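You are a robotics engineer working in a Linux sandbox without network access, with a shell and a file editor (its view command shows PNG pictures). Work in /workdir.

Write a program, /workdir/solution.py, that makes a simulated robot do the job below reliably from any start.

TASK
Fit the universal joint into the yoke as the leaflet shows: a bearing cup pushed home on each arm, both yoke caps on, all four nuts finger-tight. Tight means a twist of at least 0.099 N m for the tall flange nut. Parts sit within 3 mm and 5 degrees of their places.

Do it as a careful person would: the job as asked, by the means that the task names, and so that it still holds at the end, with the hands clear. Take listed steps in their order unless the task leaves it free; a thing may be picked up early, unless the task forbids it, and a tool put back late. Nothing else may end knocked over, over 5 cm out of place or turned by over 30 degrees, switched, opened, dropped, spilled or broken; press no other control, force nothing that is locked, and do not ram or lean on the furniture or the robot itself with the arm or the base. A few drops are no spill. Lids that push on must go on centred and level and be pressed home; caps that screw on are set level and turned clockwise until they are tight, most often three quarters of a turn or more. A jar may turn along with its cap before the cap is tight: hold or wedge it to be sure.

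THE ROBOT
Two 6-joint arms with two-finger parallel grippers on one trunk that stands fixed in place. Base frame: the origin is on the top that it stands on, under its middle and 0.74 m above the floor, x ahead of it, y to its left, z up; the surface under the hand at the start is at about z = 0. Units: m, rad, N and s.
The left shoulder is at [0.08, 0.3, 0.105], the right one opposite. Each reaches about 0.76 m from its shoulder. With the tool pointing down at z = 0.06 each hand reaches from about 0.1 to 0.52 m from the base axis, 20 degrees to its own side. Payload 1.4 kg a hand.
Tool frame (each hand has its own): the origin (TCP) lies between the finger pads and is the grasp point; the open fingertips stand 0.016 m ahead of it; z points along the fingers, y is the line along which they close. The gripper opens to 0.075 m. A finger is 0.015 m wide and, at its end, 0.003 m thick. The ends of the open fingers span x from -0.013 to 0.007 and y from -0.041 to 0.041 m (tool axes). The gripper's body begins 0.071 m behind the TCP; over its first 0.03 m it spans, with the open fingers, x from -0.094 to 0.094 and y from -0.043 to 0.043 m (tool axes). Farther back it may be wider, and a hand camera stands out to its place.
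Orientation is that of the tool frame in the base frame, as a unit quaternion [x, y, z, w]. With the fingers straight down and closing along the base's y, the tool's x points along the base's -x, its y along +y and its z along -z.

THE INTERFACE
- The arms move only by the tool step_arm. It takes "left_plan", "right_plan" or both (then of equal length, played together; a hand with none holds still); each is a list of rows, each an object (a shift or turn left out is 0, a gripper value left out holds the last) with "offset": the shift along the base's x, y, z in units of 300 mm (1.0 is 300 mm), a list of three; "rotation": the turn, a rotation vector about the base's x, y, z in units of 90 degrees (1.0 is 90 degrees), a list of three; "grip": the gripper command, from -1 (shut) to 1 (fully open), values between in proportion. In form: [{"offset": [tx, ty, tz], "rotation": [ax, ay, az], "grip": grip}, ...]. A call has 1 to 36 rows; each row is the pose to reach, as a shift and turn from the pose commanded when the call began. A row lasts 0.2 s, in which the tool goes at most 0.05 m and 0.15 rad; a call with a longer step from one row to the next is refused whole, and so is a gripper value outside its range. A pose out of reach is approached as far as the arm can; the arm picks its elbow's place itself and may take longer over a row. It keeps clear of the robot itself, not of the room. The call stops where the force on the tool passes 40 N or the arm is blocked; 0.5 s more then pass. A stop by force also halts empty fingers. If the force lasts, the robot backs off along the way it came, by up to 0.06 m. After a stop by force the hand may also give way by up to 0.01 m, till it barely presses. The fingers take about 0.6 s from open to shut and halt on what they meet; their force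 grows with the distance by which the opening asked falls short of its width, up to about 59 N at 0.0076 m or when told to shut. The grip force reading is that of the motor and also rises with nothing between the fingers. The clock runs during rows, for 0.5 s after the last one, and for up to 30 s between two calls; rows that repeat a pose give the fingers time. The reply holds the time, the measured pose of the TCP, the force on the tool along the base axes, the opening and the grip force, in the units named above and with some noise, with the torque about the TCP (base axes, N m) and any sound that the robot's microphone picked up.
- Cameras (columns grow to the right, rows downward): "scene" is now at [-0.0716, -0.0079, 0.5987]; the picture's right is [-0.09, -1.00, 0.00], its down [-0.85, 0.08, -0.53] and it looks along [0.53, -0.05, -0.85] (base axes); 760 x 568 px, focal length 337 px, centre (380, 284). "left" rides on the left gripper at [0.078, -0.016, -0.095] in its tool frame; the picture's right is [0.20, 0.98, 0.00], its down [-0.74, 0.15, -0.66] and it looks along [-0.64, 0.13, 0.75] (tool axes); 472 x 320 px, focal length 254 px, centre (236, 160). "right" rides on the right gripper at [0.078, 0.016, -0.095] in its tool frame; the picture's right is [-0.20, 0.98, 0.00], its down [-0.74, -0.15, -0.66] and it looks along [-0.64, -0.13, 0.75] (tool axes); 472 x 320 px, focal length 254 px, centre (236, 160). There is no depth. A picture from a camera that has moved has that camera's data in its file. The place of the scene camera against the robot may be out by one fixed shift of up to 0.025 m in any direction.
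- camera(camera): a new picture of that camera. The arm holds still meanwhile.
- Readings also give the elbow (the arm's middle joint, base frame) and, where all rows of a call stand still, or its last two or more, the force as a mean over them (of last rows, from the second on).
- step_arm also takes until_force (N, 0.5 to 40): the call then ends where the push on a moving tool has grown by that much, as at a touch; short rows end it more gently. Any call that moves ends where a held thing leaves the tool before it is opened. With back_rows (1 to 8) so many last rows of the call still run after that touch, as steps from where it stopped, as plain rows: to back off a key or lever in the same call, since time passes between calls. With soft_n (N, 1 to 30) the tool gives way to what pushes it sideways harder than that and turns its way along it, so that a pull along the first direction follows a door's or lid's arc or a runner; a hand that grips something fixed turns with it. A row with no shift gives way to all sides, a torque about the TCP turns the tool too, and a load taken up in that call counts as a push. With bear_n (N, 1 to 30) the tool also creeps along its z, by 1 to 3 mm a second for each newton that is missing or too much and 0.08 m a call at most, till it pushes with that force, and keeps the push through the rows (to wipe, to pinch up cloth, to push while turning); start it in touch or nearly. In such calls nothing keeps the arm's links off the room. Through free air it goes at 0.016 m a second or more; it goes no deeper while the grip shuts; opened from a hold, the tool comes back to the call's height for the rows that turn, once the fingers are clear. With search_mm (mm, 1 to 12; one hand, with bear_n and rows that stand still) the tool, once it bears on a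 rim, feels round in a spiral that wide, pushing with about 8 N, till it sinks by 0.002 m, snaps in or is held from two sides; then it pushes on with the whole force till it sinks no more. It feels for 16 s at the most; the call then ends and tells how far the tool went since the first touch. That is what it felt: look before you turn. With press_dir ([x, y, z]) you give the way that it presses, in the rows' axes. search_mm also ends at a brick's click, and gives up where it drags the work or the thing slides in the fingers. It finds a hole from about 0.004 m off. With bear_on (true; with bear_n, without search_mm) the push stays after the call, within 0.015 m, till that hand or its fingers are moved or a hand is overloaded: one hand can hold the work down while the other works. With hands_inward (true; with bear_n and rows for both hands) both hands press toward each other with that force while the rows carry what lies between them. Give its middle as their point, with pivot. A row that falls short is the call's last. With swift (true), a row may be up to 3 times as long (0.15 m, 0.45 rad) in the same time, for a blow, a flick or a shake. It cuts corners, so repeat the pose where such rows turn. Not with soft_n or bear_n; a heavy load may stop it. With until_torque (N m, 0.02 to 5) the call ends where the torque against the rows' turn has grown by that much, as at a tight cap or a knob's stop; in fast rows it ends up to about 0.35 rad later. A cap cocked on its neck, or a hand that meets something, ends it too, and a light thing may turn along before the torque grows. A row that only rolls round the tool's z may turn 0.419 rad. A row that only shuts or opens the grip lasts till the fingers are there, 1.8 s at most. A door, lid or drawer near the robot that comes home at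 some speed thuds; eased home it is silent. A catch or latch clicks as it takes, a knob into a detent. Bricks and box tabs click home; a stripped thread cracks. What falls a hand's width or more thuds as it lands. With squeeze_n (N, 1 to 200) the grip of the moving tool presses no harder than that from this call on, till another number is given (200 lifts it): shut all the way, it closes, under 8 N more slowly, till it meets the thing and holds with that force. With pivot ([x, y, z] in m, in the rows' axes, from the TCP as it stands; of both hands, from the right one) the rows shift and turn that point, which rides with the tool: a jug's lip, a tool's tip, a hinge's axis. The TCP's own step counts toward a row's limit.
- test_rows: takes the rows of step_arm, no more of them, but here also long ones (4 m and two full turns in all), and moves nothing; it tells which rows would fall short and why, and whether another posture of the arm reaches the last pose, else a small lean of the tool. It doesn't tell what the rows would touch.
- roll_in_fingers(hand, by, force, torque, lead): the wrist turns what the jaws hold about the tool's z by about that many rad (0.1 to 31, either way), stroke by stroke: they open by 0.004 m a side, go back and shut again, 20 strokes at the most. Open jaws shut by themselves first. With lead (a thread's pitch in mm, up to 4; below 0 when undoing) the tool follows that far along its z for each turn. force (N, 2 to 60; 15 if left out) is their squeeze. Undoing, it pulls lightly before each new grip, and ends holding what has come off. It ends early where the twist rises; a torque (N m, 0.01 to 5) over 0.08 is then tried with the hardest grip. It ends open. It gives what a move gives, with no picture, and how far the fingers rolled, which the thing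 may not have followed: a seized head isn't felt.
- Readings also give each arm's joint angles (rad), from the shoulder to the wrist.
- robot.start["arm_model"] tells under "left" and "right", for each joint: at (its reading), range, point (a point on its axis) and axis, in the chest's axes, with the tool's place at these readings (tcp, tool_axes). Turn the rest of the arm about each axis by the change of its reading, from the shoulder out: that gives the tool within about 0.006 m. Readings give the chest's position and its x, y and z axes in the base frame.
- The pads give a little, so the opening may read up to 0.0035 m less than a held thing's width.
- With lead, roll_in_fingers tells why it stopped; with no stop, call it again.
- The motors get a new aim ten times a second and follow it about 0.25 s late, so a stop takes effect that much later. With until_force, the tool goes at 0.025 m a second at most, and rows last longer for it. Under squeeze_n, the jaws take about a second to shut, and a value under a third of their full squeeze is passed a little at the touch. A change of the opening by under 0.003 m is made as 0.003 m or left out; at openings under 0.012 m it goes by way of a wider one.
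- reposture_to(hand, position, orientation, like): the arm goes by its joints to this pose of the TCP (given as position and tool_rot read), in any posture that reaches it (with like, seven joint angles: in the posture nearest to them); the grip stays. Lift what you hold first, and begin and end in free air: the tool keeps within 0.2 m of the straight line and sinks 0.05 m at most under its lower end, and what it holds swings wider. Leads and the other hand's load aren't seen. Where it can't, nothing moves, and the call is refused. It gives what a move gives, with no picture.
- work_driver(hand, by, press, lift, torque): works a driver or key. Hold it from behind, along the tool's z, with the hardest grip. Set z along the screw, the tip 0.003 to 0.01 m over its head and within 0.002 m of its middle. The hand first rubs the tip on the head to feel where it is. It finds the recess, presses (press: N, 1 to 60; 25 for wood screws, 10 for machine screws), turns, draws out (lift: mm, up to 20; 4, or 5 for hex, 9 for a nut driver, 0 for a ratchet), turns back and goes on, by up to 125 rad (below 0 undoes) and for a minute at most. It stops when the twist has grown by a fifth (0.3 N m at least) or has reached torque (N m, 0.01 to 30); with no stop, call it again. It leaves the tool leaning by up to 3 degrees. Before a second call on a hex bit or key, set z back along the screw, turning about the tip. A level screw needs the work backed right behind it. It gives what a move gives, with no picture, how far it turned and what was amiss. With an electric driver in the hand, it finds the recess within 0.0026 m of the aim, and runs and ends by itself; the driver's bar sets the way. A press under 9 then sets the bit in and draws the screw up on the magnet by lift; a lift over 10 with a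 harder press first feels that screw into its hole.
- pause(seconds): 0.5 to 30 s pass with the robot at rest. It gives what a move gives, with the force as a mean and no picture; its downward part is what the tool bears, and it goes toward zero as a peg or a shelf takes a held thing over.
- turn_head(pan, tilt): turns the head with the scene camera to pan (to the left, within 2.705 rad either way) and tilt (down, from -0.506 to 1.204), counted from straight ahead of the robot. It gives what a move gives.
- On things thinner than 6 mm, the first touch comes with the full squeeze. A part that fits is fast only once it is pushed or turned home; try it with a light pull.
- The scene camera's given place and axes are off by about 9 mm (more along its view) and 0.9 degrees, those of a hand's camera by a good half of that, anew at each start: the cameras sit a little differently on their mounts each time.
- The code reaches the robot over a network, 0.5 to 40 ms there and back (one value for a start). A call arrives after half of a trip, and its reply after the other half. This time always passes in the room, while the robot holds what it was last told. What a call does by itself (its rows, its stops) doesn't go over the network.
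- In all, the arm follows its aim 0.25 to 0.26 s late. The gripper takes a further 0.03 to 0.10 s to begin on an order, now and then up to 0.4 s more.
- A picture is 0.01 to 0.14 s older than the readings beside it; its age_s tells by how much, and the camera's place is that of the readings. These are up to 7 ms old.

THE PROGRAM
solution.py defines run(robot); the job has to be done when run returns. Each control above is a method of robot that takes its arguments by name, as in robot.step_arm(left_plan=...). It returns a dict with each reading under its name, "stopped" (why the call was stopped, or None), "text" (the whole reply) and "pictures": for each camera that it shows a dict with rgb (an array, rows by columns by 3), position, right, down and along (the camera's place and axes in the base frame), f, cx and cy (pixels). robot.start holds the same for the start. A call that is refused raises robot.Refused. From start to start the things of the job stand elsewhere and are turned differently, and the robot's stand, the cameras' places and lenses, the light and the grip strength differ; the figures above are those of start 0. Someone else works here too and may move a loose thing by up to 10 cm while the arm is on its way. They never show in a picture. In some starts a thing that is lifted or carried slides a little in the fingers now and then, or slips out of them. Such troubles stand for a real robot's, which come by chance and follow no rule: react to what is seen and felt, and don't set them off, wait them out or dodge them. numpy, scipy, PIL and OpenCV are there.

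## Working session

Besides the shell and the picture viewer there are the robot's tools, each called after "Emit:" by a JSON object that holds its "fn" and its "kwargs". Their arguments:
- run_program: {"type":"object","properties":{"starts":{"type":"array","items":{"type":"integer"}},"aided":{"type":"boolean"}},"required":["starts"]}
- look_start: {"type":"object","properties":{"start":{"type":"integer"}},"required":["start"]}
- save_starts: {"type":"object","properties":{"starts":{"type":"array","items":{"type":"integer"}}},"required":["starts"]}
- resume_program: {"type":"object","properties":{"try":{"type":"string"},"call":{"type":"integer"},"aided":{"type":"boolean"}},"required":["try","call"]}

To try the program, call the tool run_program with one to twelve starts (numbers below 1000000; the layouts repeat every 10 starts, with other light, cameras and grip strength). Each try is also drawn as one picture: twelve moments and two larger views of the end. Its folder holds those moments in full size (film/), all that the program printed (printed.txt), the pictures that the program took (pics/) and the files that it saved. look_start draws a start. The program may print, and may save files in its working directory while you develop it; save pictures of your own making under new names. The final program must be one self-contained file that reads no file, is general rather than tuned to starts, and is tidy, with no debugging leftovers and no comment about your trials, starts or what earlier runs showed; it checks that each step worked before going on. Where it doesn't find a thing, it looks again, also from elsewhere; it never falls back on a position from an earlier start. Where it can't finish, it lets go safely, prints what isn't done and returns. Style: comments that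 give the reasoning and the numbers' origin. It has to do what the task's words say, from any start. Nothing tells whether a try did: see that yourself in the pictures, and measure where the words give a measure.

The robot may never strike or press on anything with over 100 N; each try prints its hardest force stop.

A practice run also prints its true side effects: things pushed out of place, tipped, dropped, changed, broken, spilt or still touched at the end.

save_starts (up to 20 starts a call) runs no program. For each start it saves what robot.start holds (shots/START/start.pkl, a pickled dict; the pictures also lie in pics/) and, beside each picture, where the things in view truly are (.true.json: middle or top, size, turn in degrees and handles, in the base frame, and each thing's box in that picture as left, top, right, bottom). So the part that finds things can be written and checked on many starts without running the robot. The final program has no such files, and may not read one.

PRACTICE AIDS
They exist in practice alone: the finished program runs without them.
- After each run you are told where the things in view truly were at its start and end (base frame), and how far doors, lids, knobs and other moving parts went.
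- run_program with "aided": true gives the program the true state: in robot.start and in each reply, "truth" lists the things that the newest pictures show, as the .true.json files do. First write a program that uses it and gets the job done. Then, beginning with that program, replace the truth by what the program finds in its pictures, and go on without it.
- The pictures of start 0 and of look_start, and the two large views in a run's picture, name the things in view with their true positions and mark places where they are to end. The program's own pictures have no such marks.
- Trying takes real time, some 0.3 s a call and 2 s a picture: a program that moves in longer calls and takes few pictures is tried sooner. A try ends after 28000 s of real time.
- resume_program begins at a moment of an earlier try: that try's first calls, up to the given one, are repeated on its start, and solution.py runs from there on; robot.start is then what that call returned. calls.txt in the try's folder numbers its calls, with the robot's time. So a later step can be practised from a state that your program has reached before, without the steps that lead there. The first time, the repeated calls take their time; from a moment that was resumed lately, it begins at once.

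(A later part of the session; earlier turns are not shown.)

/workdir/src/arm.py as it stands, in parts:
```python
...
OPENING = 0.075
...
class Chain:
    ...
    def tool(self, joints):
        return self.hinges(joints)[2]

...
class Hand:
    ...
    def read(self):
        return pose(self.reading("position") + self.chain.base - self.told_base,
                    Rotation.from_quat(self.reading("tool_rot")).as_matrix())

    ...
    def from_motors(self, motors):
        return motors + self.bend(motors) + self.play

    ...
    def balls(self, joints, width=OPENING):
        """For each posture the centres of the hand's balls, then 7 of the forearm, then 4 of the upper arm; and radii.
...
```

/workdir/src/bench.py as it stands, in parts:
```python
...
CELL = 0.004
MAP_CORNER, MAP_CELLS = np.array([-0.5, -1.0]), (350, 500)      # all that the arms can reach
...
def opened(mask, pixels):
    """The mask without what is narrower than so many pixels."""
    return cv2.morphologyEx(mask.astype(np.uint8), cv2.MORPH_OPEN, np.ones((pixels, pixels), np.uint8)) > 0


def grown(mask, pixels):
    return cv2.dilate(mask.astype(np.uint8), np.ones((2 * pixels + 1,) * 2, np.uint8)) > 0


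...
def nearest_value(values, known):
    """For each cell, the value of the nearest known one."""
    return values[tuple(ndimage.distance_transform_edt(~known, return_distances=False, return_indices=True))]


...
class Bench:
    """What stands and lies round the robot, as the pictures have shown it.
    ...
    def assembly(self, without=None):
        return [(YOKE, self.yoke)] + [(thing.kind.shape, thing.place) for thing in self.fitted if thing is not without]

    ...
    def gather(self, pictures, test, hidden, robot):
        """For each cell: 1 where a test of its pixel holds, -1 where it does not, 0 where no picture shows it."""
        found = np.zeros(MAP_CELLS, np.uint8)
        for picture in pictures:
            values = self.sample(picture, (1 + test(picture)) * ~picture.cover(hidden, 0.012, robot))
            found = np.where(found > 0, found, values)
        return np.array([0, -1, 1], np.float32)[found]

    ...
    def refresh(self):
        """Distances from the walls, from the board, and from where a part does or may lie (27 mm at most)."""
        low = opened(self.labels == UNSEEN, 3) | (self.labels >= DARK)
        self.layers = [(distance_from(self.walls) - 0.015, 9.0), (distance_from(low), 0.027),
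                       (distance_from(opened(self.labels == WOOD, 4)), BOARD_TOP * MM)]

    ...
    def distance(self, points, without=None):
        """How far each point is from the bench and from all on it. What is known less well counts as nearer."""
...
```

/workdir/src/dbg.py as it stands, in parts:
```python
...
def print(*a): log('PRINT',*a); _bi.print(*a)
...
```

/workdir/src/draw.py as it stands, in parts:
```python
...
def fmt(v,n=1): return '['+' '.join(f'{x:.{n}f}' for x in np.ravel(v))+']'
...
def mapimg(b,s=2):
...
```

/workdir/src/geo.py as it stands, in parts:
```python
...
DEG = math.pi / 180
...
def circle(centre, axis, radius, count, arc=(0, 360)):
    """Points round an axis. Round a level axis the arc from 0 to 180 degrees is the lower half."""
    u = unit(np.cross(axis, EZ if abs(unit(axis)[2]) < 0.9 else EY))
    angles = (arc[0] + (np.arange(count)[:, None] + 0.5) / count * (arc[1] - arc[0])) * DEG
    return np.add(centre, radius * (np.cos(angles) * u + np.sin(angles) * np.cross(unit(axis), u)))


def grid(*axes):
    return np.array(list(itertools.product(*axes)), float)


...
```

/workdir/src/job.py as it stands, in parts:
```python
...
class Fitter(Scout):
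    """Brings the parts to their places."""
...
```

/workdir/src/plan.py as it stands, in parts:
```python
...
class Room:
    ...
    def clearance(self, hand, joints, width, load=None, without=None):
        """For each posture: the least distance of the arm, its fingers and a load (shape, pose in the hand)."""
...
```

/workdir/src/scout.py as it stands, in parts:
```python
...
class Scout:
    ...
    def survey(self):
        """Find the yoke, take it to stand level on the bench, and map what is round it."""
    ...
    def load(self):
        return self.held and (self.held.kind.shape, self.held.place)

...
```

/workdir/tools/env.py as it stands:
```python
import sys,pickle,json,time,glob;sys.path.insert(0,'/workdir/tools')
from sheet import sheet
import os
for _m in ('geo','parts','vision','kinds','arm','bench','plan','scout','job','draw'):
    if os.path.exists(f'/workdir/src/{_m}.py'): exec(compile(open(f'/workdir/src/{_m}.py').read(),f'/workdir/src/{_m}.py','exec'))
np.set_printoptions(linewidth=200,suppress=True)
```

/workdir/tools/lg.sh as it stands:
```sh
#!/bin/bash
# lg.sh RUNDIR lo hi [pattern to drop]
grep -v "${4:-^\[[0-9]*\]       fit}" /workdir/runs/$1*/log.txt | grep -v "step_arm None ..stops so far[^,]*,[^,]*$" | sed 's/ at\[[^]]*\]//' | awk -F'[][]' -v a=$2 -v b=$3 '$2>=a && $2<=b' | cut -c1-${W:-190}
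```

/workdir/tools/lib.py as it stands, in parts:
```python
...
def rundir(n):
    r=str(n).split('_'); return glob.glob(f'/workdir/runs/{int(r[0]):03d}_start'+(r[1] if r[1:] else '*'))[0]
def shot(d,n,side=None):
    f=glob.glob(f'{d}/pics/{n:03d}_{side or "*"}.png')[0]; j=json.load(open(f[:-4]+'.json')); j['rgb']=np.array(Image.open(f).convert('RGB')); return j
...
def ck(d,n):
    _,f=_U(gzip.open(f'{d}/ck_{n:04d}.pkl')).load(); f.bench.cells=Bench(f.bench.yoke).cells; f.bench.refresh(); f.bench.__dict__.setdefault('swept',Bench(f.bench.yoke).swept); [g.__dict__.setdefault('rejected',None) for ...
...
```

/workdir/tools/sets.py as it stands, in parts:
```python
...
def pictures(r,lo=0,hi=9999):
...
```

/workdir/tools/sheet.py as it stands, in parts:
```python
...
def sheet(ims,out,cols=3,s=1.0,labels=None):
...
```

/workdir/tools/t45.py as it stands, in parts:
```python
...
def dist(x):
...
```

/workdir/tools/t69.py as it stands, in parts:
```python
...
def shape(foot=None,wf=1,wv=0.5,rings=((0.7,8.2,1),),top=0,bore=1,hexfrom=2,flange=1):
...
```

```bash
cd /workdir && python3 - <<'EOF'
import cv2,numpy as np
a=cv2.imread('v/a.png'); import glob
s=cv2.imread(sorted(glob.glob('runs/053_start143/pics/*scene.png'))[1]); print(a.shape,s.shape)
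s=cv2.resize(s,(int(s.shape[1]*a.shape[0]/s.shape[0]),a.shape[0]))
cv2.imwrite('v/b.png',np.hstack([a,s]))
EOF
W=200 tools/lg.sh 053_start143 455 500 | grep -v "glide\|watch" | head -50; grep -n "calibrate" runs/053_start143/log.txt | cut -c1-200
```

```text
(660, 900, 3) (568, 760, 3)
[455]       through 0.38 score 0.30 along 0.16
[455]    measure -> [263.1 -165.4 66.2 0.9 0.4 -135.1] (0.1s) off seat[0.1 0.1 -0.1] 
[455] > achieve the first cap t=924.0 real=1376
[455] > pick t=924.0 real=1376
[455]    find cap  -> cap[324.4 -77.4 9.5 0.0 0.0 26.4]  (0.0s) 
[455]    pick cap[324.4 -77.4 9.5 0.0 0.0 26.4]  -> Choice(0.8 right w=0.016 short=None grasp[20.3 0.0 16.0 0.0 170.0 0.0])
[456]    open_to 0.0300 ->  (0.0s) w=30.0 g=0.1 F=[0.2, 0.0, -0.4] M=[0.03, -0.02, -0.01]
[457]    travel ->  (0.1s) right miss[-1.3 1.2 0.1 0.1 0.2 -0.3] q=[41 19 96 55 2 15] w=30.0 g=0.0 F=[-4.9, -3.9, -1.7] M=[0.05, 0.0, -0.01]
[458] > confirm  cap[324.4 -77.4 9.5 0.0 0.0 26.4]  t=929.9 real=1382
[458]    identify  [324.4 -77.4 9.5] -> cap[325.5 -78.3 9.5 0.0 0.0 26.4]  (1.4s) 
[458]       locate merit 1.73
[458]    relocate -> [325.5 -78.3 10.0 0.7 -0.5 26.4] (0.1s) 
[460]       locate merit 1.72
[460]    relocate -> [326.3 -78.8 9.9 0.9 -0.5 26.2] (0.2s) 
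[462]       locate merit 1.69
[462]    relocate -> [326.1 -78.5 10.1 1.1 -0.5 26.2] (0.2s) 
[463]    open_to 0 ->  (0.0s) w=15.7 g=28.7 F=[-3.6, -3.7, 0.9] M=[0.07, -0.02, 0.01]
[464]    open_to 0 ->  (0.0s) w=15.7 g=56.9 F=[-0.6, 0.2, 3.3] M=[-0.02, 0.05, 0.04]
[465] > put t=938.9 real=1391
[466]    put -> Choice(0.4 right w=None short=0.0  place[0.0 0.0 0.0 0.0 0.0 0.0]) (0.0s) 
[466] > insert Choice(0.4 right w=None short=0.0  place[0.0 0.0 0.0 0.0 0.0 0.0]) t=938.9 real=1392
[467]    travel ->  (0.1s) right miss[-0.3 1.7 2.4 0.9 0.3 -0.6] q=[28 -10 110 70 -4 -16] w=15.7 g=57.0 F=[2.8, 2.7, -0.5] M=[0.01, -0.06, -0.01]
[467] > line_up Choice(0.4 right w=None short=0.0  place[0.0 0.0 0.0 0.0 0.0 0.0]) [0.0 0.0 0.7] [22.7 0.1 11.7 0.6 -169.9 -0.1] t=941.9 real=1395
[476] > work_in Choice(0.4 right w=None short=0.0  place[0.0 0.0 0.0 0.0 0.0 0.0]) [0.0 0.0 0.7] t=947.2 real=1404
[477]    press ->  (0.0s) 0.0N miss[-0.4 -0.5 1.1 0.2 0.1 0.0] w=15.7 g=57.1 F=[0.2, -0.1, 0.8] M=[-0.02, -0.04, -0.04]
[479]    press ->  (0.0s) 0.0N miss[0.1 0.4 0.2 0.3 0.0 0.2] w=15.7 g=57.3 F=[-1.9, -1.4, -1.6] M=[0.0, 0.01, 0.01]
[481]    press ->  (0.0s) 0.0N miss[0.5 0.6 0.5 0.5 -0.1 -0.1] w=15.7 g=57.2 F=[-2.5, -1.3, -2.8] M=[0.03, -0.01, 0.02]
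[483]    press ->  (0.0s) 0.0N miss[0.1 0.8 0.7 0.4 0.1 -0.1] w=15.7 g=56.6 F=[-2.0, -1.7, -1.8] M=[0.0, 0.0, 0.0]
[484] < work_in -0.0009
[485]    press ->  (0.0s) 1.0N miss[0.1 -0.2 -0.4 0.2 0.2 -0.0] w=15.7 g=57.4 F=[-3.0, 0.5, -1.8] M=[-0.01, -0.01, -0.06]
[486]    open_to 0.0227 ->  (0.0s) w=22.7 g=0.0 F=[-0.7, -0.8, -2.2] M=[-0.01, -0.04, 0.0]
[487] > finish t=968.6 real=1428
[487] > check t=968.6 real=1428
[487] > visit [262.6 -211.1 87.5] cap[263.2 -210.6 74.3 0.3 -0.1 45.1]  [0.0 0.0 1000.0] t=968.6 real=1428
[488]    open_to 0.0750 ->  (0.0s) w=75.0 g=0.1 F=[1.2, 1.0, 1.2] M=[-0.02, 0.01, -0.02]
[489]    travel ->  (0.1s) right miss[-0.8 -1.1 0.1 -0.0 0.3 -0.3] q=[11 -30 123 66 -22 -44] w=75.0 g=0.1 F=[1.6, 0.6, 2.8] M=[-0.05, 0.01, -0.03]
[490]       through 0.23 score 0.42 along 0.62
[490]    measure -> [261.9 -211.7 76.4 0.4 1.2 45.0] (0.1s) off seat[-1.0 0.1 0.9] 
[490] > achieve the second cap t=972.2 real=1431
[490] > pick t=972.2 real=1431
[490] > inspect [42.6 156.1 8.0] cap 0.0000 t=972.2 real=1431
[490] > visit [42.6 156.1 14.0] t=972.2 real=1431
[491]    travel ->  (0.1s) right miss[0.4 -0.7 0.4 -0.0 -0.2 0.7] q=[80 18 97 47 -18 84] w=75.0 g=0.1 F=[-1.6, -4.8, -0.1] M=[-0.03, 0.03, 0.02]
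[492]    identify  [52.4 165.7 8.0] cap 0.0000 -> cap[47.4 161.8 9.5 0.0 0.0 77.8]  (1.5s) 
[492] < inspect 
[492]    find cap  -> cap[47.4 161.8 9.5 0.0 0.0 77.8]  (1.8s) 
[492]    pick cap[47.4 161.8 9.5 0.0 0.0 77.8]  -> Choice(inf right w=0.016 short=None grasp[0.0 0.0 18.3 0.0 180.0 0.0])
[492]    shove cap[47.4 161.8 9.5 0.0 0.0 77.8]  Choice(inf right w=0.016 short=None grasp[0.0 0.0 18.3 0.0 180.0 0.0]) -> Choice(4.0 right w=None short=[ 0.05795555 -0.01552914  0.        ]  place[17
[492] > shove cap[47.4 161.8 9.5 0.0 0.0 77.8]  Choice(4.0 right w=None short=[ 0.05795555 -0.01552914  0.        ]  place[17.4 163.4 21.5 -24.6 158.5 24.6]) t=979.6 real=1442
[493]    open_to 0.0000 ->  (0.0s) w=0.0 g=43.4 F=[-0.2, 0.9, 1.4] M=[0.01, 0.0, 0.0]
7:[6] > calibrate right t=9.2 real=14
15:[19] < calibrate errors [-1.3 -0.1 -0.0 1.3 -2.2 0.1 0.0 -0.6 2.6 3.1 -0.0 0.0] base [18.8 -0.1 0.0] true [12.3 5.2 0.0] mount [6.6 5.5 -3.0 -0.2 -0.2 -0.2] 0.96
649:[237] > calibrate left t=489.6 real=800
659:[253] < calibrate errors [-0.0 0.5 -0.2 -1.4 -0.5 -6.7 -0.0 0.1 0.6 0.1 0.0 -0.0] base [7.3 8.4 0.0] true [12.3 5.2 0.0] mount [-5.9 -1.0 10.0 0.2 -0.2 -0.1] 0.98
```

View /workdir/v/b.png

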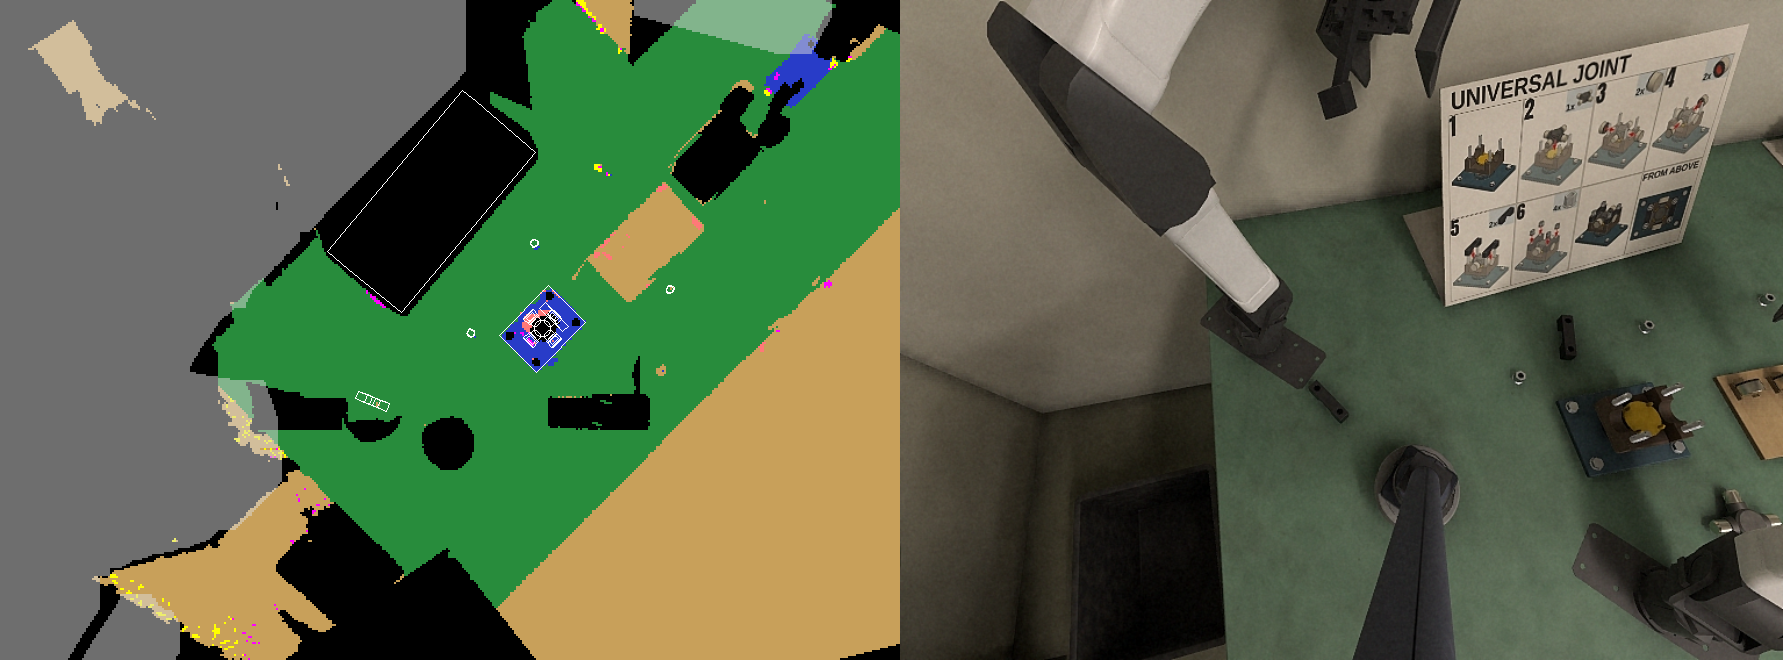

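```bash
cd /workdir && cat > tools/t122.py <<'EOF'
exec(open('/workdir/tools/lib.py').read())
import time
for run in ('53_143','52_133','50_103','53_140','53_141','53_134','53_136','53_139','53_152','53_137','53_135','53_138'):
  d=rundir(run); n=int(sorted(glob.glob(d+'/ck_*'))[0][-8:-4]); f=ck(d,n)
  for h in f.hands:
    st=json.load(open(glob.glob(f'{d}/pics/000_{h.side}.json')[0]))
    q=h.from_motors(h.home); c,r=h.balls(q); dist=f.bench.distance(c[0])-r
    out=[run,h.side,fmt(h.home/DEG,0),fmt(f.room.clearance(h,q,OPENING)*1e3,0),int(dist.argmin()),len(r)]
    turns = grid(np.arange(-20, 60, 10) * np.sign(h.chain.base[1]), (0, -12, -24,-36), (24,12,0, -12, -24), [0], [0], [0]) * DEG
    ways = h.motors + np.linspace(0, 1, 8)[:, None, None] * turns
    clear, margin = f.room.clearance(h, ways, OPENING).reshape(8, -1), h.margin(ways)
    free = (clear.min(0) >= np.minimum(clear[0], 0.02)) & (margin[-1] >= np.minimum(margin[0], 0.15))
    away = np.linalg.norm((h.chain.tool(ways[-1]) - f.bench.yoke)[:, :2, 3], axis=1)
    merits = np.minimum(away, 0.33) + 3 * np.minimum(clear[-1], 0.04) - 0.05 * np.linalg.norm(turns, axis=1)
    k=np.where(free, merits, -np.inf).argmax()
    print(*out,'->',fmt(turns[k]/DEG,0),fmt(clear[-1,k:k+1]*1e3,0),round(away[k],2))
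EOF
python3 tools/t122.py
```

```text
53_143 right [-30 25 61 82 -0 0] [103] 32 36 -> [-0 0 0 0 0 0] [103] 0.34
53_143 left [-0 -10 74 87 2 -10] [-14] 27 36 -> [0 0 0 0 0 0] [-14] 0.47
52_133 right [-30 25 61 82 -0 0] [117] 32 36 -> [-0 0 0 0 0 0] [115] 0.33
52_133 left [-10 -10 74 87 2 -11] [-10] 27 36 -> [0 0 0 0 0 0] [-10] 0.45
50_103 right [-30 25 61 82 -0 0] [119] 32 36 -> [-0 0 0 0 0 0] [119] 0.33
50_103 left [-10 -10 74 87 2 -11] [29] 11 36 -> [0 0 0 0 0 0] [29] 0.44
53_140 right [-10 25 61 82 -0 1] [107] 32 36 -> [-0 0 0 0 0 0] [107] 0.33
53_140 left [-1 -22 74 87 0 -1] [40] 27 36 -> [0 0 0 0 0 0] [40] 0.42
53_141 right [-20 25 61 83 -0 0] [111] 32 36 -> [-0 0 0 0 0 0] [112] 0.35
53_141 left [-12 -8 87 77 0 -11] [40] 11 36 -> [0 0 0 0 0 0] [39] 0.39
53_134 right [-10 25 73 82 -0 1] [46] 2 36 -> [-0 0 0 0 0 0] [46] 0.33
53_134 left [-0 24 76 79 0 -1] [50] 26 36 -> [0 0 0 0 0 0] [50] 0.37
53_136 right [-59 1 102 76 1 -59] [88] 32 36 -> [-0 0 0 0 0 0] [88] 0.34
53_136 left [-20 1 72 83 0 -1] [39] 29 36 -> [-10 0 0 0 0 0] [52] 0.37
53_139 right [-20 25 60 83 -0 0] [105] 11 36 -> [-0 0 0 0 0 0] [107] 0.33
53_139 left [-10 25 72 83 0 -1] [90] 13 36 -> [0 0 0 0 0 0] [90] 0.39
53_152 right [-20 25 73 82 -0 0] [88] 17 36 -> [-0 0 0 0 0 0] [88] 0.34
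53_152 left [-0 25 72 83 0 -1] [52] 26 36 -> [0 0 0 0 0 0] [52] 0.41
53_137 right [-10 13 61 82 -0 1] [104] 10 36 -> [-0 0 0 0 0 0] [103] 0.34
53_137 left [-0 25 73 82 0 -0] [38] 26 36 -> [0 0 0 0 0 0] [38] 0.38
53_135 right [-10 25 73 82 -0 -0] [93] 32 36 -> [-0 0 0 0 0 0] [93] 0.36
53_135 left [10 1 73 83 0 -1] [77] 26 36 -> [0 0 0 0 0 0] [77] 0.38
53_138 right [-10 25 73 82 -0 1] [55] 26 36 -> [-0 0 0 0 0 0] [54] 0.35
53_138 left [-0 13 72 83 0 -1] [54] 26 36 -> [0 0 0 0 0 0] [54] 0.35
```

```bash
cd /workdir && grep -l "find_walls\|survey" tools/*.py; cat src/draw.py; ls runs/053_start143/pics | head -12; head -c 900 runs/053_start143/calls.txt; ls shots/3
```

```text
tools/t11.py
tools/t14.py
tools/t14s.py
tools/t72.py


import pickle as _pk
def draw(pic,items,s=3,crop=None,rgb=None):
    im=cv2.resize(np.clip(pic.smooth,0,255).astype(np.uint8) if rgb is None else rgb,None,fx=s,fy=s,interpolation=cv2.INTER_CUBIC)
    cols=[(255,0,255),(0,255,255),(255,255,0),(255,80,0),(0,255,0)]
    for k,(shape,T) in enumerate(items):
        w,q,pixels,normals=pic.trace(shape,T,items[:k]+items[k+1:])
        for p,n in zip(pixels,normals):
            t=n[::-1]*[1,-1]*0.7
            a,b=((p+0.5-t)*s-0.5)*16,((p+0.5+t)*s-0.5)*16
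            cv2.line(im,tuple(int(v) for v in a),tuple(int(v) for v in b),cols[k%5],1,cv2.LINE_AA,4)
    if crop: im=im[int(crop[1]*s):int(crop[3]*s),int(crop[0]*s):int(crop[2]*s)]
    return im
SC=np.array([1e3]*3+[180/np.pi]*3)
def fmt(v,n=1): return '['+' '.join(f'{x:.{n}f}' for x in np.ravel(v))+']'
def g6(A,B): return fmt(gap(A,B)*SC)
def p6(T): return g6(np.eye(4),T)

def mapimg(b,s=2):
    pal=np.array([(0,0,0),(40,140,60),(200,160,90),(40,60,200),(255,0,255),(255,255,0),(255,120,120)],np.uint8)
    im=pal[b.labels];im[b.walls]=im[b.walls]//2+110
    im=cv2.resize(im,None,fx=s,fy=s,interpolation=cv2.INTER_NEAREST)
    for sh,T in b.assembly()+b.leaflet+[(t.kind.shape,t.place) for t in b.loose]:
        for c,_ in sh.pieces[:1 if sh is YOKE else 99]:
            p=((carry(T,c)[:,:2]-MAP_CORNER)/CELL+0.5)*s
            cv2.polylines(im,[cv2.convexHull(p[:,::-1].round().astype(np.int32))],True,(255,255,255),1)
    return im[::-1,::-1].copy()
000_left.json
000_left.png
000_right.json
000_right.png
000_scene.json
000_scene.png
002_scene.json
002_scene.png
004_scene.json
004_scene.png
009_right.json
009_right.png
1 1.8 s turn_head
2 1.9 s camera
3 4.0 s turn_head
4 4.0 s camera
5 8.0 s step_arm
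6 9.2 s step_arm
7 13.6 s step_arm
8 13.7 s camera
9 23.0 s step_arm
10 24.8 s step_arm
11 24.8 s camera
12 32.2 s step_arm
13 32.3 s camera
14 39.8 s step_arm
15 39.9 s camera
16 44.0 s step_arm
17 44.0 s camera
18 48.3 s step_arm
19 48.3 s camera
20 55.2 s step_arm
21 55.3 s camera
22 66.3 s step_arm
23 66.3 s camera
24 73.9 s turn_head
25 73.9 s camera
26 79.6 s step_arm
27 79.7 s camera
28 95.8 s step_arm
29 97.5 s step_arm
30 97.6 s camera
31 103.7 s step_arm
32 106.8 s step_arm
33 106.8 s camera
34 110.6 s step_arm
35 110.6 s camera
36 112.2 s step_arm
37 112.3 s camera
38 113.9 s step_arm
39 115.2 s step_arm
40 117.1 s step_arm
41 117.2 s camera
42 125.7 s step_arm
43 125.7 s camera
44 127.0 s step_arm
45 127.1 s camera
46 128.4 s step_arm
47 128.5 s camera
48 129.8 s step_arm
49 129.8 s camera
50 1pics
start.pkl
```

```bash
cd /workdir && cat tools/t72.py; cat tools/sheet.py
```

```text
# survey on the saved head pictures of a run: waiting postures
exec(open('/workdir/tools/lib.py').read())
for r in sys.argv[1:]:
    d=rundir(r); n=int(r.split('_')[1]); st=pickle.load(open(f'shots/{n}/start.pkl','rb'))
    class R:
        Refused=KeyError; start=st; k=0
        def turn_head(s,**k): return {}
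        def camera(s,camera): s.k+=2; return dict(pictures={'scene':shot(d,s.k,'scene')})
        def step_arm(s,**k): return dict(stopped=None,text='')
    f=Fitter(R()); t=time.time(); f.survey()
    for h in f.hands:
        c=[f.room.clearance(h,q,0.075)[0]*1e3 for q in (h.motors,h.home)]
        print(r,h.side,fmt(h.motors/DEG,0),'turn',fmt((h.home-h.motors)[:3]/DEG,0),fmt(h.chain.tool(h.home)[:3,3]*1e3,0),'clear',fmt(c,0),'away %.2f'%size((h.chain.tool(h.home)-f.bench.yoke)[:2,3]))
    print('   blobs',[(fmt(m[:2]*1e3,0),len(l),'S' if (l==STAIN).all() else '') for m,l in f.bench.blobs()],'%.1fs'%(time.time()-t))
    cv2.imwrite(f'v/map{n}.png',mapimg(f.bench)[0:660,50:950,::-1])
import sys,pickle,glob
import numpy as np,cv2
def sheet(ims,out,cols=3,s=1.0,labels=None):
    ims=[cv2.resize(i,None,fx=s,fy=s,interpolation=cv2.INTER_CUBIC if s>1 else cv2.INTER_AREA) for i in ims]
    h=max(i.shape[0] for i in ims);w=max(i.shape[1] for i in ims);rows=-(-len(ims)//cols)
    W=np.zeros((rows*h,cols*w,3),np.uint8)
    for k,i in enumerate(ims):
        i=i.copy()
        if labels is not None: cv2.putText(i,str(labels[k]),(3,14),0,0.5,(255,255,0),1)
        W[k//cols*h:k//cols*h+i.shape[0],k%cols*w:k%cols*w+i.shape[1]]=i
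    cv2.imwrite(out,W[:,:,::-1])
if __name__=='__main__':
    L=pickle.load(open(sys.argv[1],'rb'));idx=eval(sys.argv[2]);
    crop=eval(sys.argv[6]) if len(sys.argv)>6 else None
    ims=[L[i]['pic']['rgb'] for i in idx]
    if crop: ims=[i[crop[1]:crop[3],crop[0]:crop[2]] for i in ims]
    sheet(ims,sys.argv[3],int(sys.argv[4]),float(sys.argv[5]),[f"{i} {L[i]['tag']}" for i in idx])
```

```bash
cd /workdir && cp -r src old/src053 && cat > tools/t123.py <<'EOF'
exec(open('/workdir/tools/lib.py').read())
ims=[];lab=[]
fw=Bench.find_walls
def new(self,pictures,robot):
    fw(self,pictures,robot); self.old=self.walls.copy()
    def is_pale(picture):
        tint = cv2.blur(picture.tint, (7, 7))
        return (np.abs(tint[..., 0] - 0.08) < 0.115) & (tint[..., 1] < -0.12) & (picture.light > 0.45)
    pale = self.gather(pictures, is_pale, self.assembly() + self.leaflet, robot)
    beyond = nearest_value(pale, (pale != 0) & ~grown(self.top, 5)) > 0
    floor, eye = opened((pale < 0) & ~grown(self.top, 5), 5).astype(np.uint8), pictures[0].camera[:3, 3]
    self.floor=floor
    for scale in np.linspace(1, 1 + 0.74 / eye[2], 25):
        beyond &= cv2.warpAffine(floor, cv2.getRotationMatrix2D(((eye[:2] - MAP_CORNER) / CELL)[::-1], 0, scale), MAP_CELLS[::-1]) == 0
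    self.walls = opened(np.where(self.top, pale > 0, beyond), 16); self.refresh()
Bench.find_walls=new
for r in sys.argv[1:]:
    d=rundir(r); n=int(r.split('_')[1]); st=pickle.load(open(f'shots/{n%10}/start.pkl','rb'))
    st['pictures']={s:shot(d,0,s) for s in ('scene','left','right')}
    class R:
        Refused=KeyError; start=st; k=0
        def turn_head(s,**k): return {}
        def camera(s,camera): s.k+=2; return dict(pictures={'scene':shot(d,s.k,'scene')})
        def step_arm(s,**k): return dict(stopped=None,text='')
    f=Fitter(R()); f.survey(); b=f.bench
    im=mapimg(b,1)[::-1,::-1].copy(); im[b.old&~b.walls]=(255,0,0); im[b.floor>0]=(120,70,20)
    for h in f.hands:
        c,rr=h.balls(h.motors)
        for p,q in zip(c[0][-13:],rr[-13:]): cv2.circle(im,tuple(int(v) for v in ((p[:2]-MAP_CORNER)/CELL)[::-1]),int(q/CELL),(0,255,255),1)
    ims.append(im[::-1,::-1].copy()); lab.append(r+' '+fmt([f.room.clearance(h,h.motors,0.075)[0]*1e3 for h in f.hands],0))
sheet(ims,'v/a.png',4,0.9,lab)
EOF
python3 tools/t123.py 53_143 52_133 50_103 51_113 53_140 53_141 53_152 53_134 53_135 53_136 53_137 53_139
```

```text
(no output)
```

View /workdir/v/a.png

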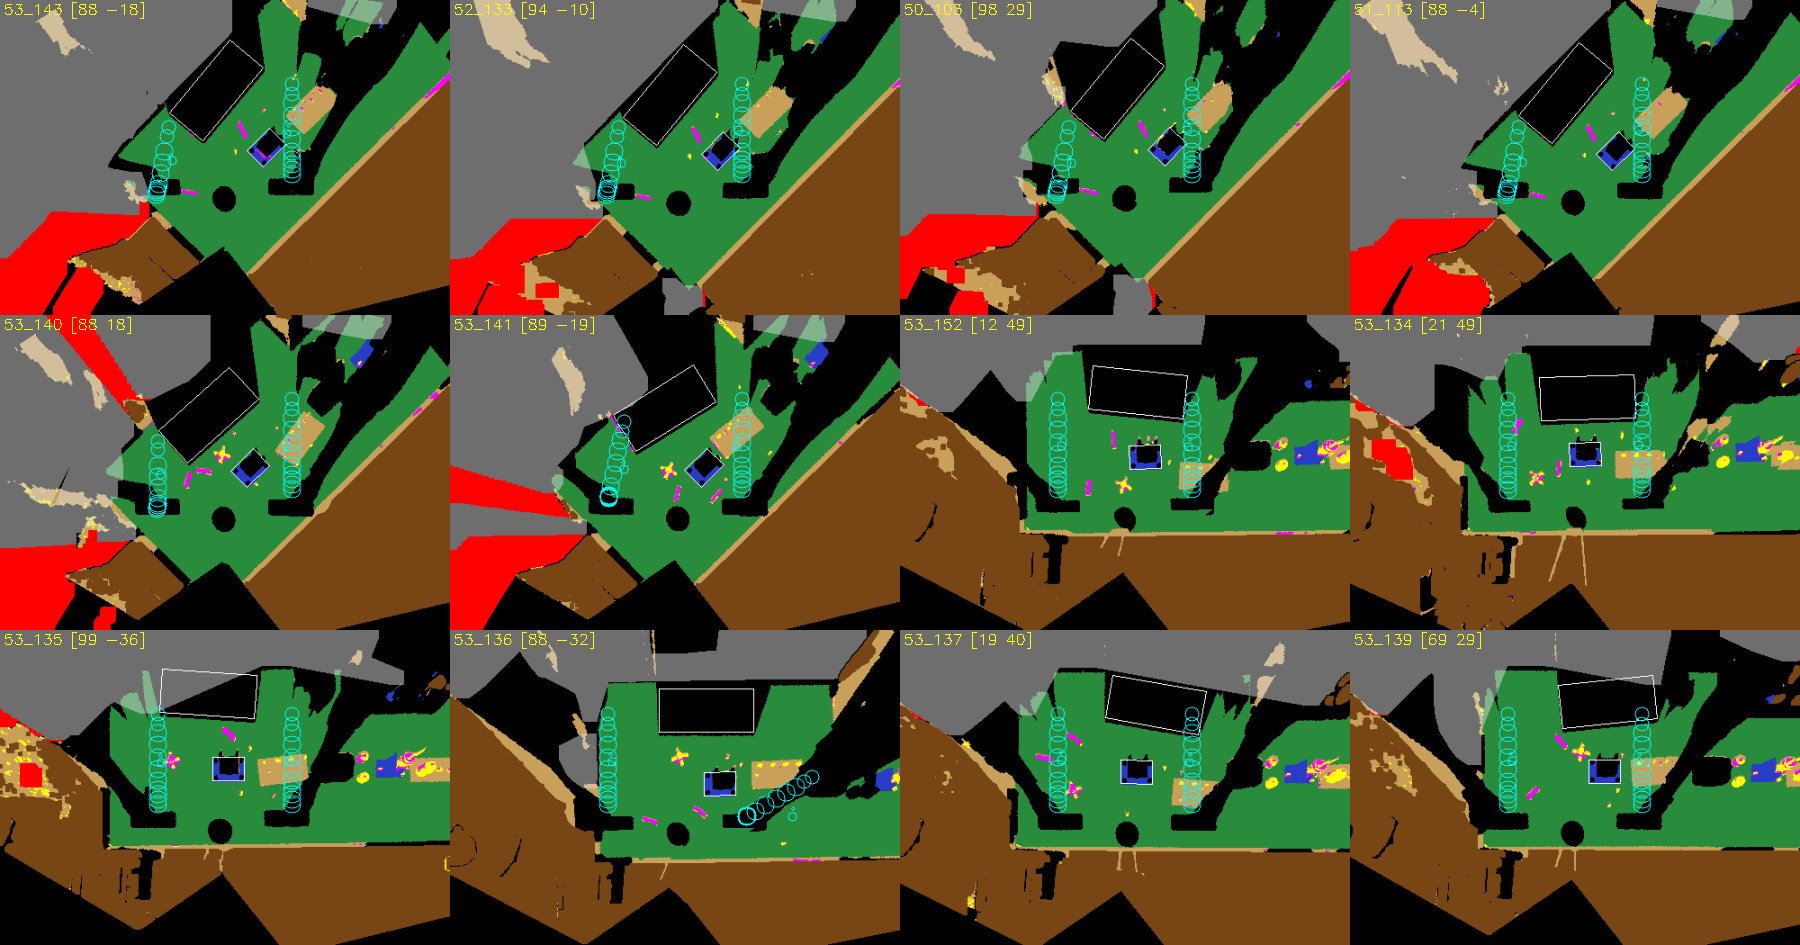

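```bash
cd /workdir && sed -n 60,200p src/geo.py
```

```text
def carry_each(poses, points):
    return np.asarray(points, float) @ poses[..., :3, :3].swapaxes(-1, -2) + poses[..., None, :3, 3]


def gap(A, B):
    """Shift and turn (six numbers, outer axes) that take pose A to pose B."""
    return np.r_[B[:3, 3] - A[:3, 3], turn_vector(B[:3, :3] @ A[:3, :3].T)]


def nudged(T, step):
    """The pose whose gap from T is step."""
    return pose(T[:3, 3] + step[:3], turn(step[3:]) @ T[:3, :3])


def size(vector):
    return float(np.linalg.norm(vector))


def unit(vectors):
    vectors = np.asarray(vectors, float)
    return vectors / (np.linalg.norm(vectors, axis=-1, keepdims=True) + 1e-12)


def wrap(angle, period=2 * math.pi):
    return (angle + period / 2) % period - period / 2


def heading(vector):
    return math.atan2(vector[1], vector[0])


def circle(centre, axis, radius, count, arc=(0, 360)):
    """Points round an axis. Round a level axis the arc from 0 to 180 degrees is the lower half."""
    u = unit(np.cross(axis, EZ if abs(unit(axis)[2]) < 0.9 else EY))
    angles = (arc[0] + (np.arange(count)[:, None] + 0.5) / count * (arc[1] - arc[0])) * DEG
    return np.add(centre, radius * (np.cos(angles) * u + np.sin(angles) * np.cross(unit(axis), u)))


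def grid(*axes):
    return np.array(list(itertools.product(*axes)), float)


def segment_distance(points, a, b):
    along = np.clip(((points - a) * (b - a)).sum(-1, keepdims=True) / (((b - a) ** 2).sum(-1, keepdims=True) + 1e-12), 0, 1)
    return np.linalg.norm(points - a - along * (b - a), axis=-1)


def belief(shift_mm, turn_deg, axes=np.eye(3)):
    """How firmly a pose is known (inverse covariance), from its spreads along and about the axes."""
    spreads = np.r_[np.ones(3) * shift_mm * MM, np.ones(3) * turn_deg * DEG]
    both = np.kron(np.eye(2), axes)
    return both @ np.diag(spreads ** -2.0) @ both.T


# ---------------------------------------------------------------- shapes

class Shape:
    """A part as a camera sees it: edges to look for, convex pieces that hide things. Given in mm."""

    def __init__(self):
        self.points, self.tangents = np.zeros((0, 3)), np.zeros((0, 3))
        self.weights, self.radii = np.zeros(0), np.zeros(0)
        self.pieces = []        # the corners and the face planes of each
        self.planes, self.first_plane, self.corners = np.zeros((0, 4)), [], np.zeros((0, 3))
        self.reach = 0.0
        self.spots, self.spot_colours = np.zeros((0, 3)), []

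    def _edge(self, points, tangents, weight, radius=0.0):
        count = len(points)
        self.points = np.vstack([self.points, np.asarray(points) * MM])
        self.tangents = np.vstack([self.tangents, np.broadcast_to(unit(tangents), (count, 3))])
        self.weights = np.r_[self.weights, np.full(count, weight)]
        self.radii = np.r_[self.radii, np.full(count, radius * MM)]

    def line(self, a, b, count, weight=1.0, radius=0.0):
        a, b = np.array(a, float), np.array(b, float)
        self._edge(a + np.outer((np.arange(count) + 0.7) / (count + 0.4), b - a), b - a, weight, radius)

    def ring(self, centre, axis, radius, count, weight=1.0, arc=(0, 360)):
        points = circle(centre, axis, radius, count, arc)
        self._edge(points, np.cross(axis, points - centre), weight)

    def flanks(self, a, b, radius, count, weight=1.0):
        """The two outlines of a cylinder; they move round it with the eye."""
        for side in (1, -1):
            self.line(a, b, count, weight, side * radius)

    def paint(self, colour, spots):
        """Points of the surface that have a telling colour."""
        self.spots = np.vstack([self.spots, np.array(spots, float) * MM])
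        self.spot_colours += [colour] * len(spots)

    def solid(self, corners):
        corners = np.array(corners, float) * MM
        planes = np.unique(ConvexHull(corners).equations.round(7), axis=0)
        self.pieces.append((corners, planes))
        self.first_plane.append(len(self.planes))
        self.planes, self.corners = np.vstack([self.planes, planes]), np.vstack([self.corners, corners])
        self.reach = np.linalg.norm(self.corners, axis=1).max()

    def block(self, xs, ys, zs):
        self.solid(grid(xs, ys, zs))

    def rod(self, a, b, radius, end_radius=None, sides=12):
        axis = np.subtract(b, a)
        self.solid(np.vstack([circle(a, axis, radius, sides), circle(b, axis, end_radius or radius, sides)]))

    def outline(self, eye):
        """Edge points as seen from the eye (in the part's frame)."""
        to_eye = eye - self.points
        to_eye -= self.tangents * (to_eye * self.tangents).sum(1, keepdims=True)
        sine = np.clip(np.abs(self.radii) / (np.linalg.norm(to_eye, axis=1) + 1e-9), 0, 1)[:, None]
        to_eye, radii = unit(to_eye), self.radii[:, None]
        return self.points + radii * np.sqrt(1 - sine ** 2) * np.cross(self.tangents, to_eye) + np.abs(radii) * sine * to_eye

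    def hides(self, eye, points, margin):
        """Which points are behind or in a piece, grown by the margin, as seen from the eye."""
        if not len(points):
            return np.zeros(0, bool)
        depth = (points @ self.planes[:, :3].T + self.planes[:, 3] - margin).astype(np.float32)
        slope = ((eye - points) @ self.planes[:, :3].T).astype(np.float32)
        with np.errstate(divide="ignore", invalid="ignore"):
            crossing = -depth / slope
        enter = np.maximum.reduceat(np.where(slope < 0, crossing, 0), self.first_plane, axis=1)
        leave = np.minimum.reduceat(np.where(slope >= 0, crossing, 1), self.first_plane, axis=1)
        return (np.maximum(enter, 0) < np.minimum(leave, 1)).any(1)

    def distance(self, points):
        """A lower bound of each point's distance from the part, below 0 inside it."""
        points = np.ascontiguousarray(points.T, np.float32)
        nearest = np.full(points.shape[1], np.inf, np.float32)
        for corners, planes in self.pieces:
            low, high = (limit.astype(np.float32)[:, None] for limit in (corners.min(0), corners.max(0)))
            distance = np.sqrt((np.maximum(np.maximum(low - points, points - high), 0) ** 2).sum(0))
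            close = np.flatnonzero(distance <= np.maximum(nearest, 0))       # only there do the faces matter
            faces = (planes[:, :3].astype(np.float32) @ points[:, close] + planes[:, 3:].astype(np.float32)).max(0)
            distance[close] = np.where(distance[close] > 0, np.maximum(distance[close], faces), faces)
            nearest = np.minimum(nearest, distance)
        return nearest
```

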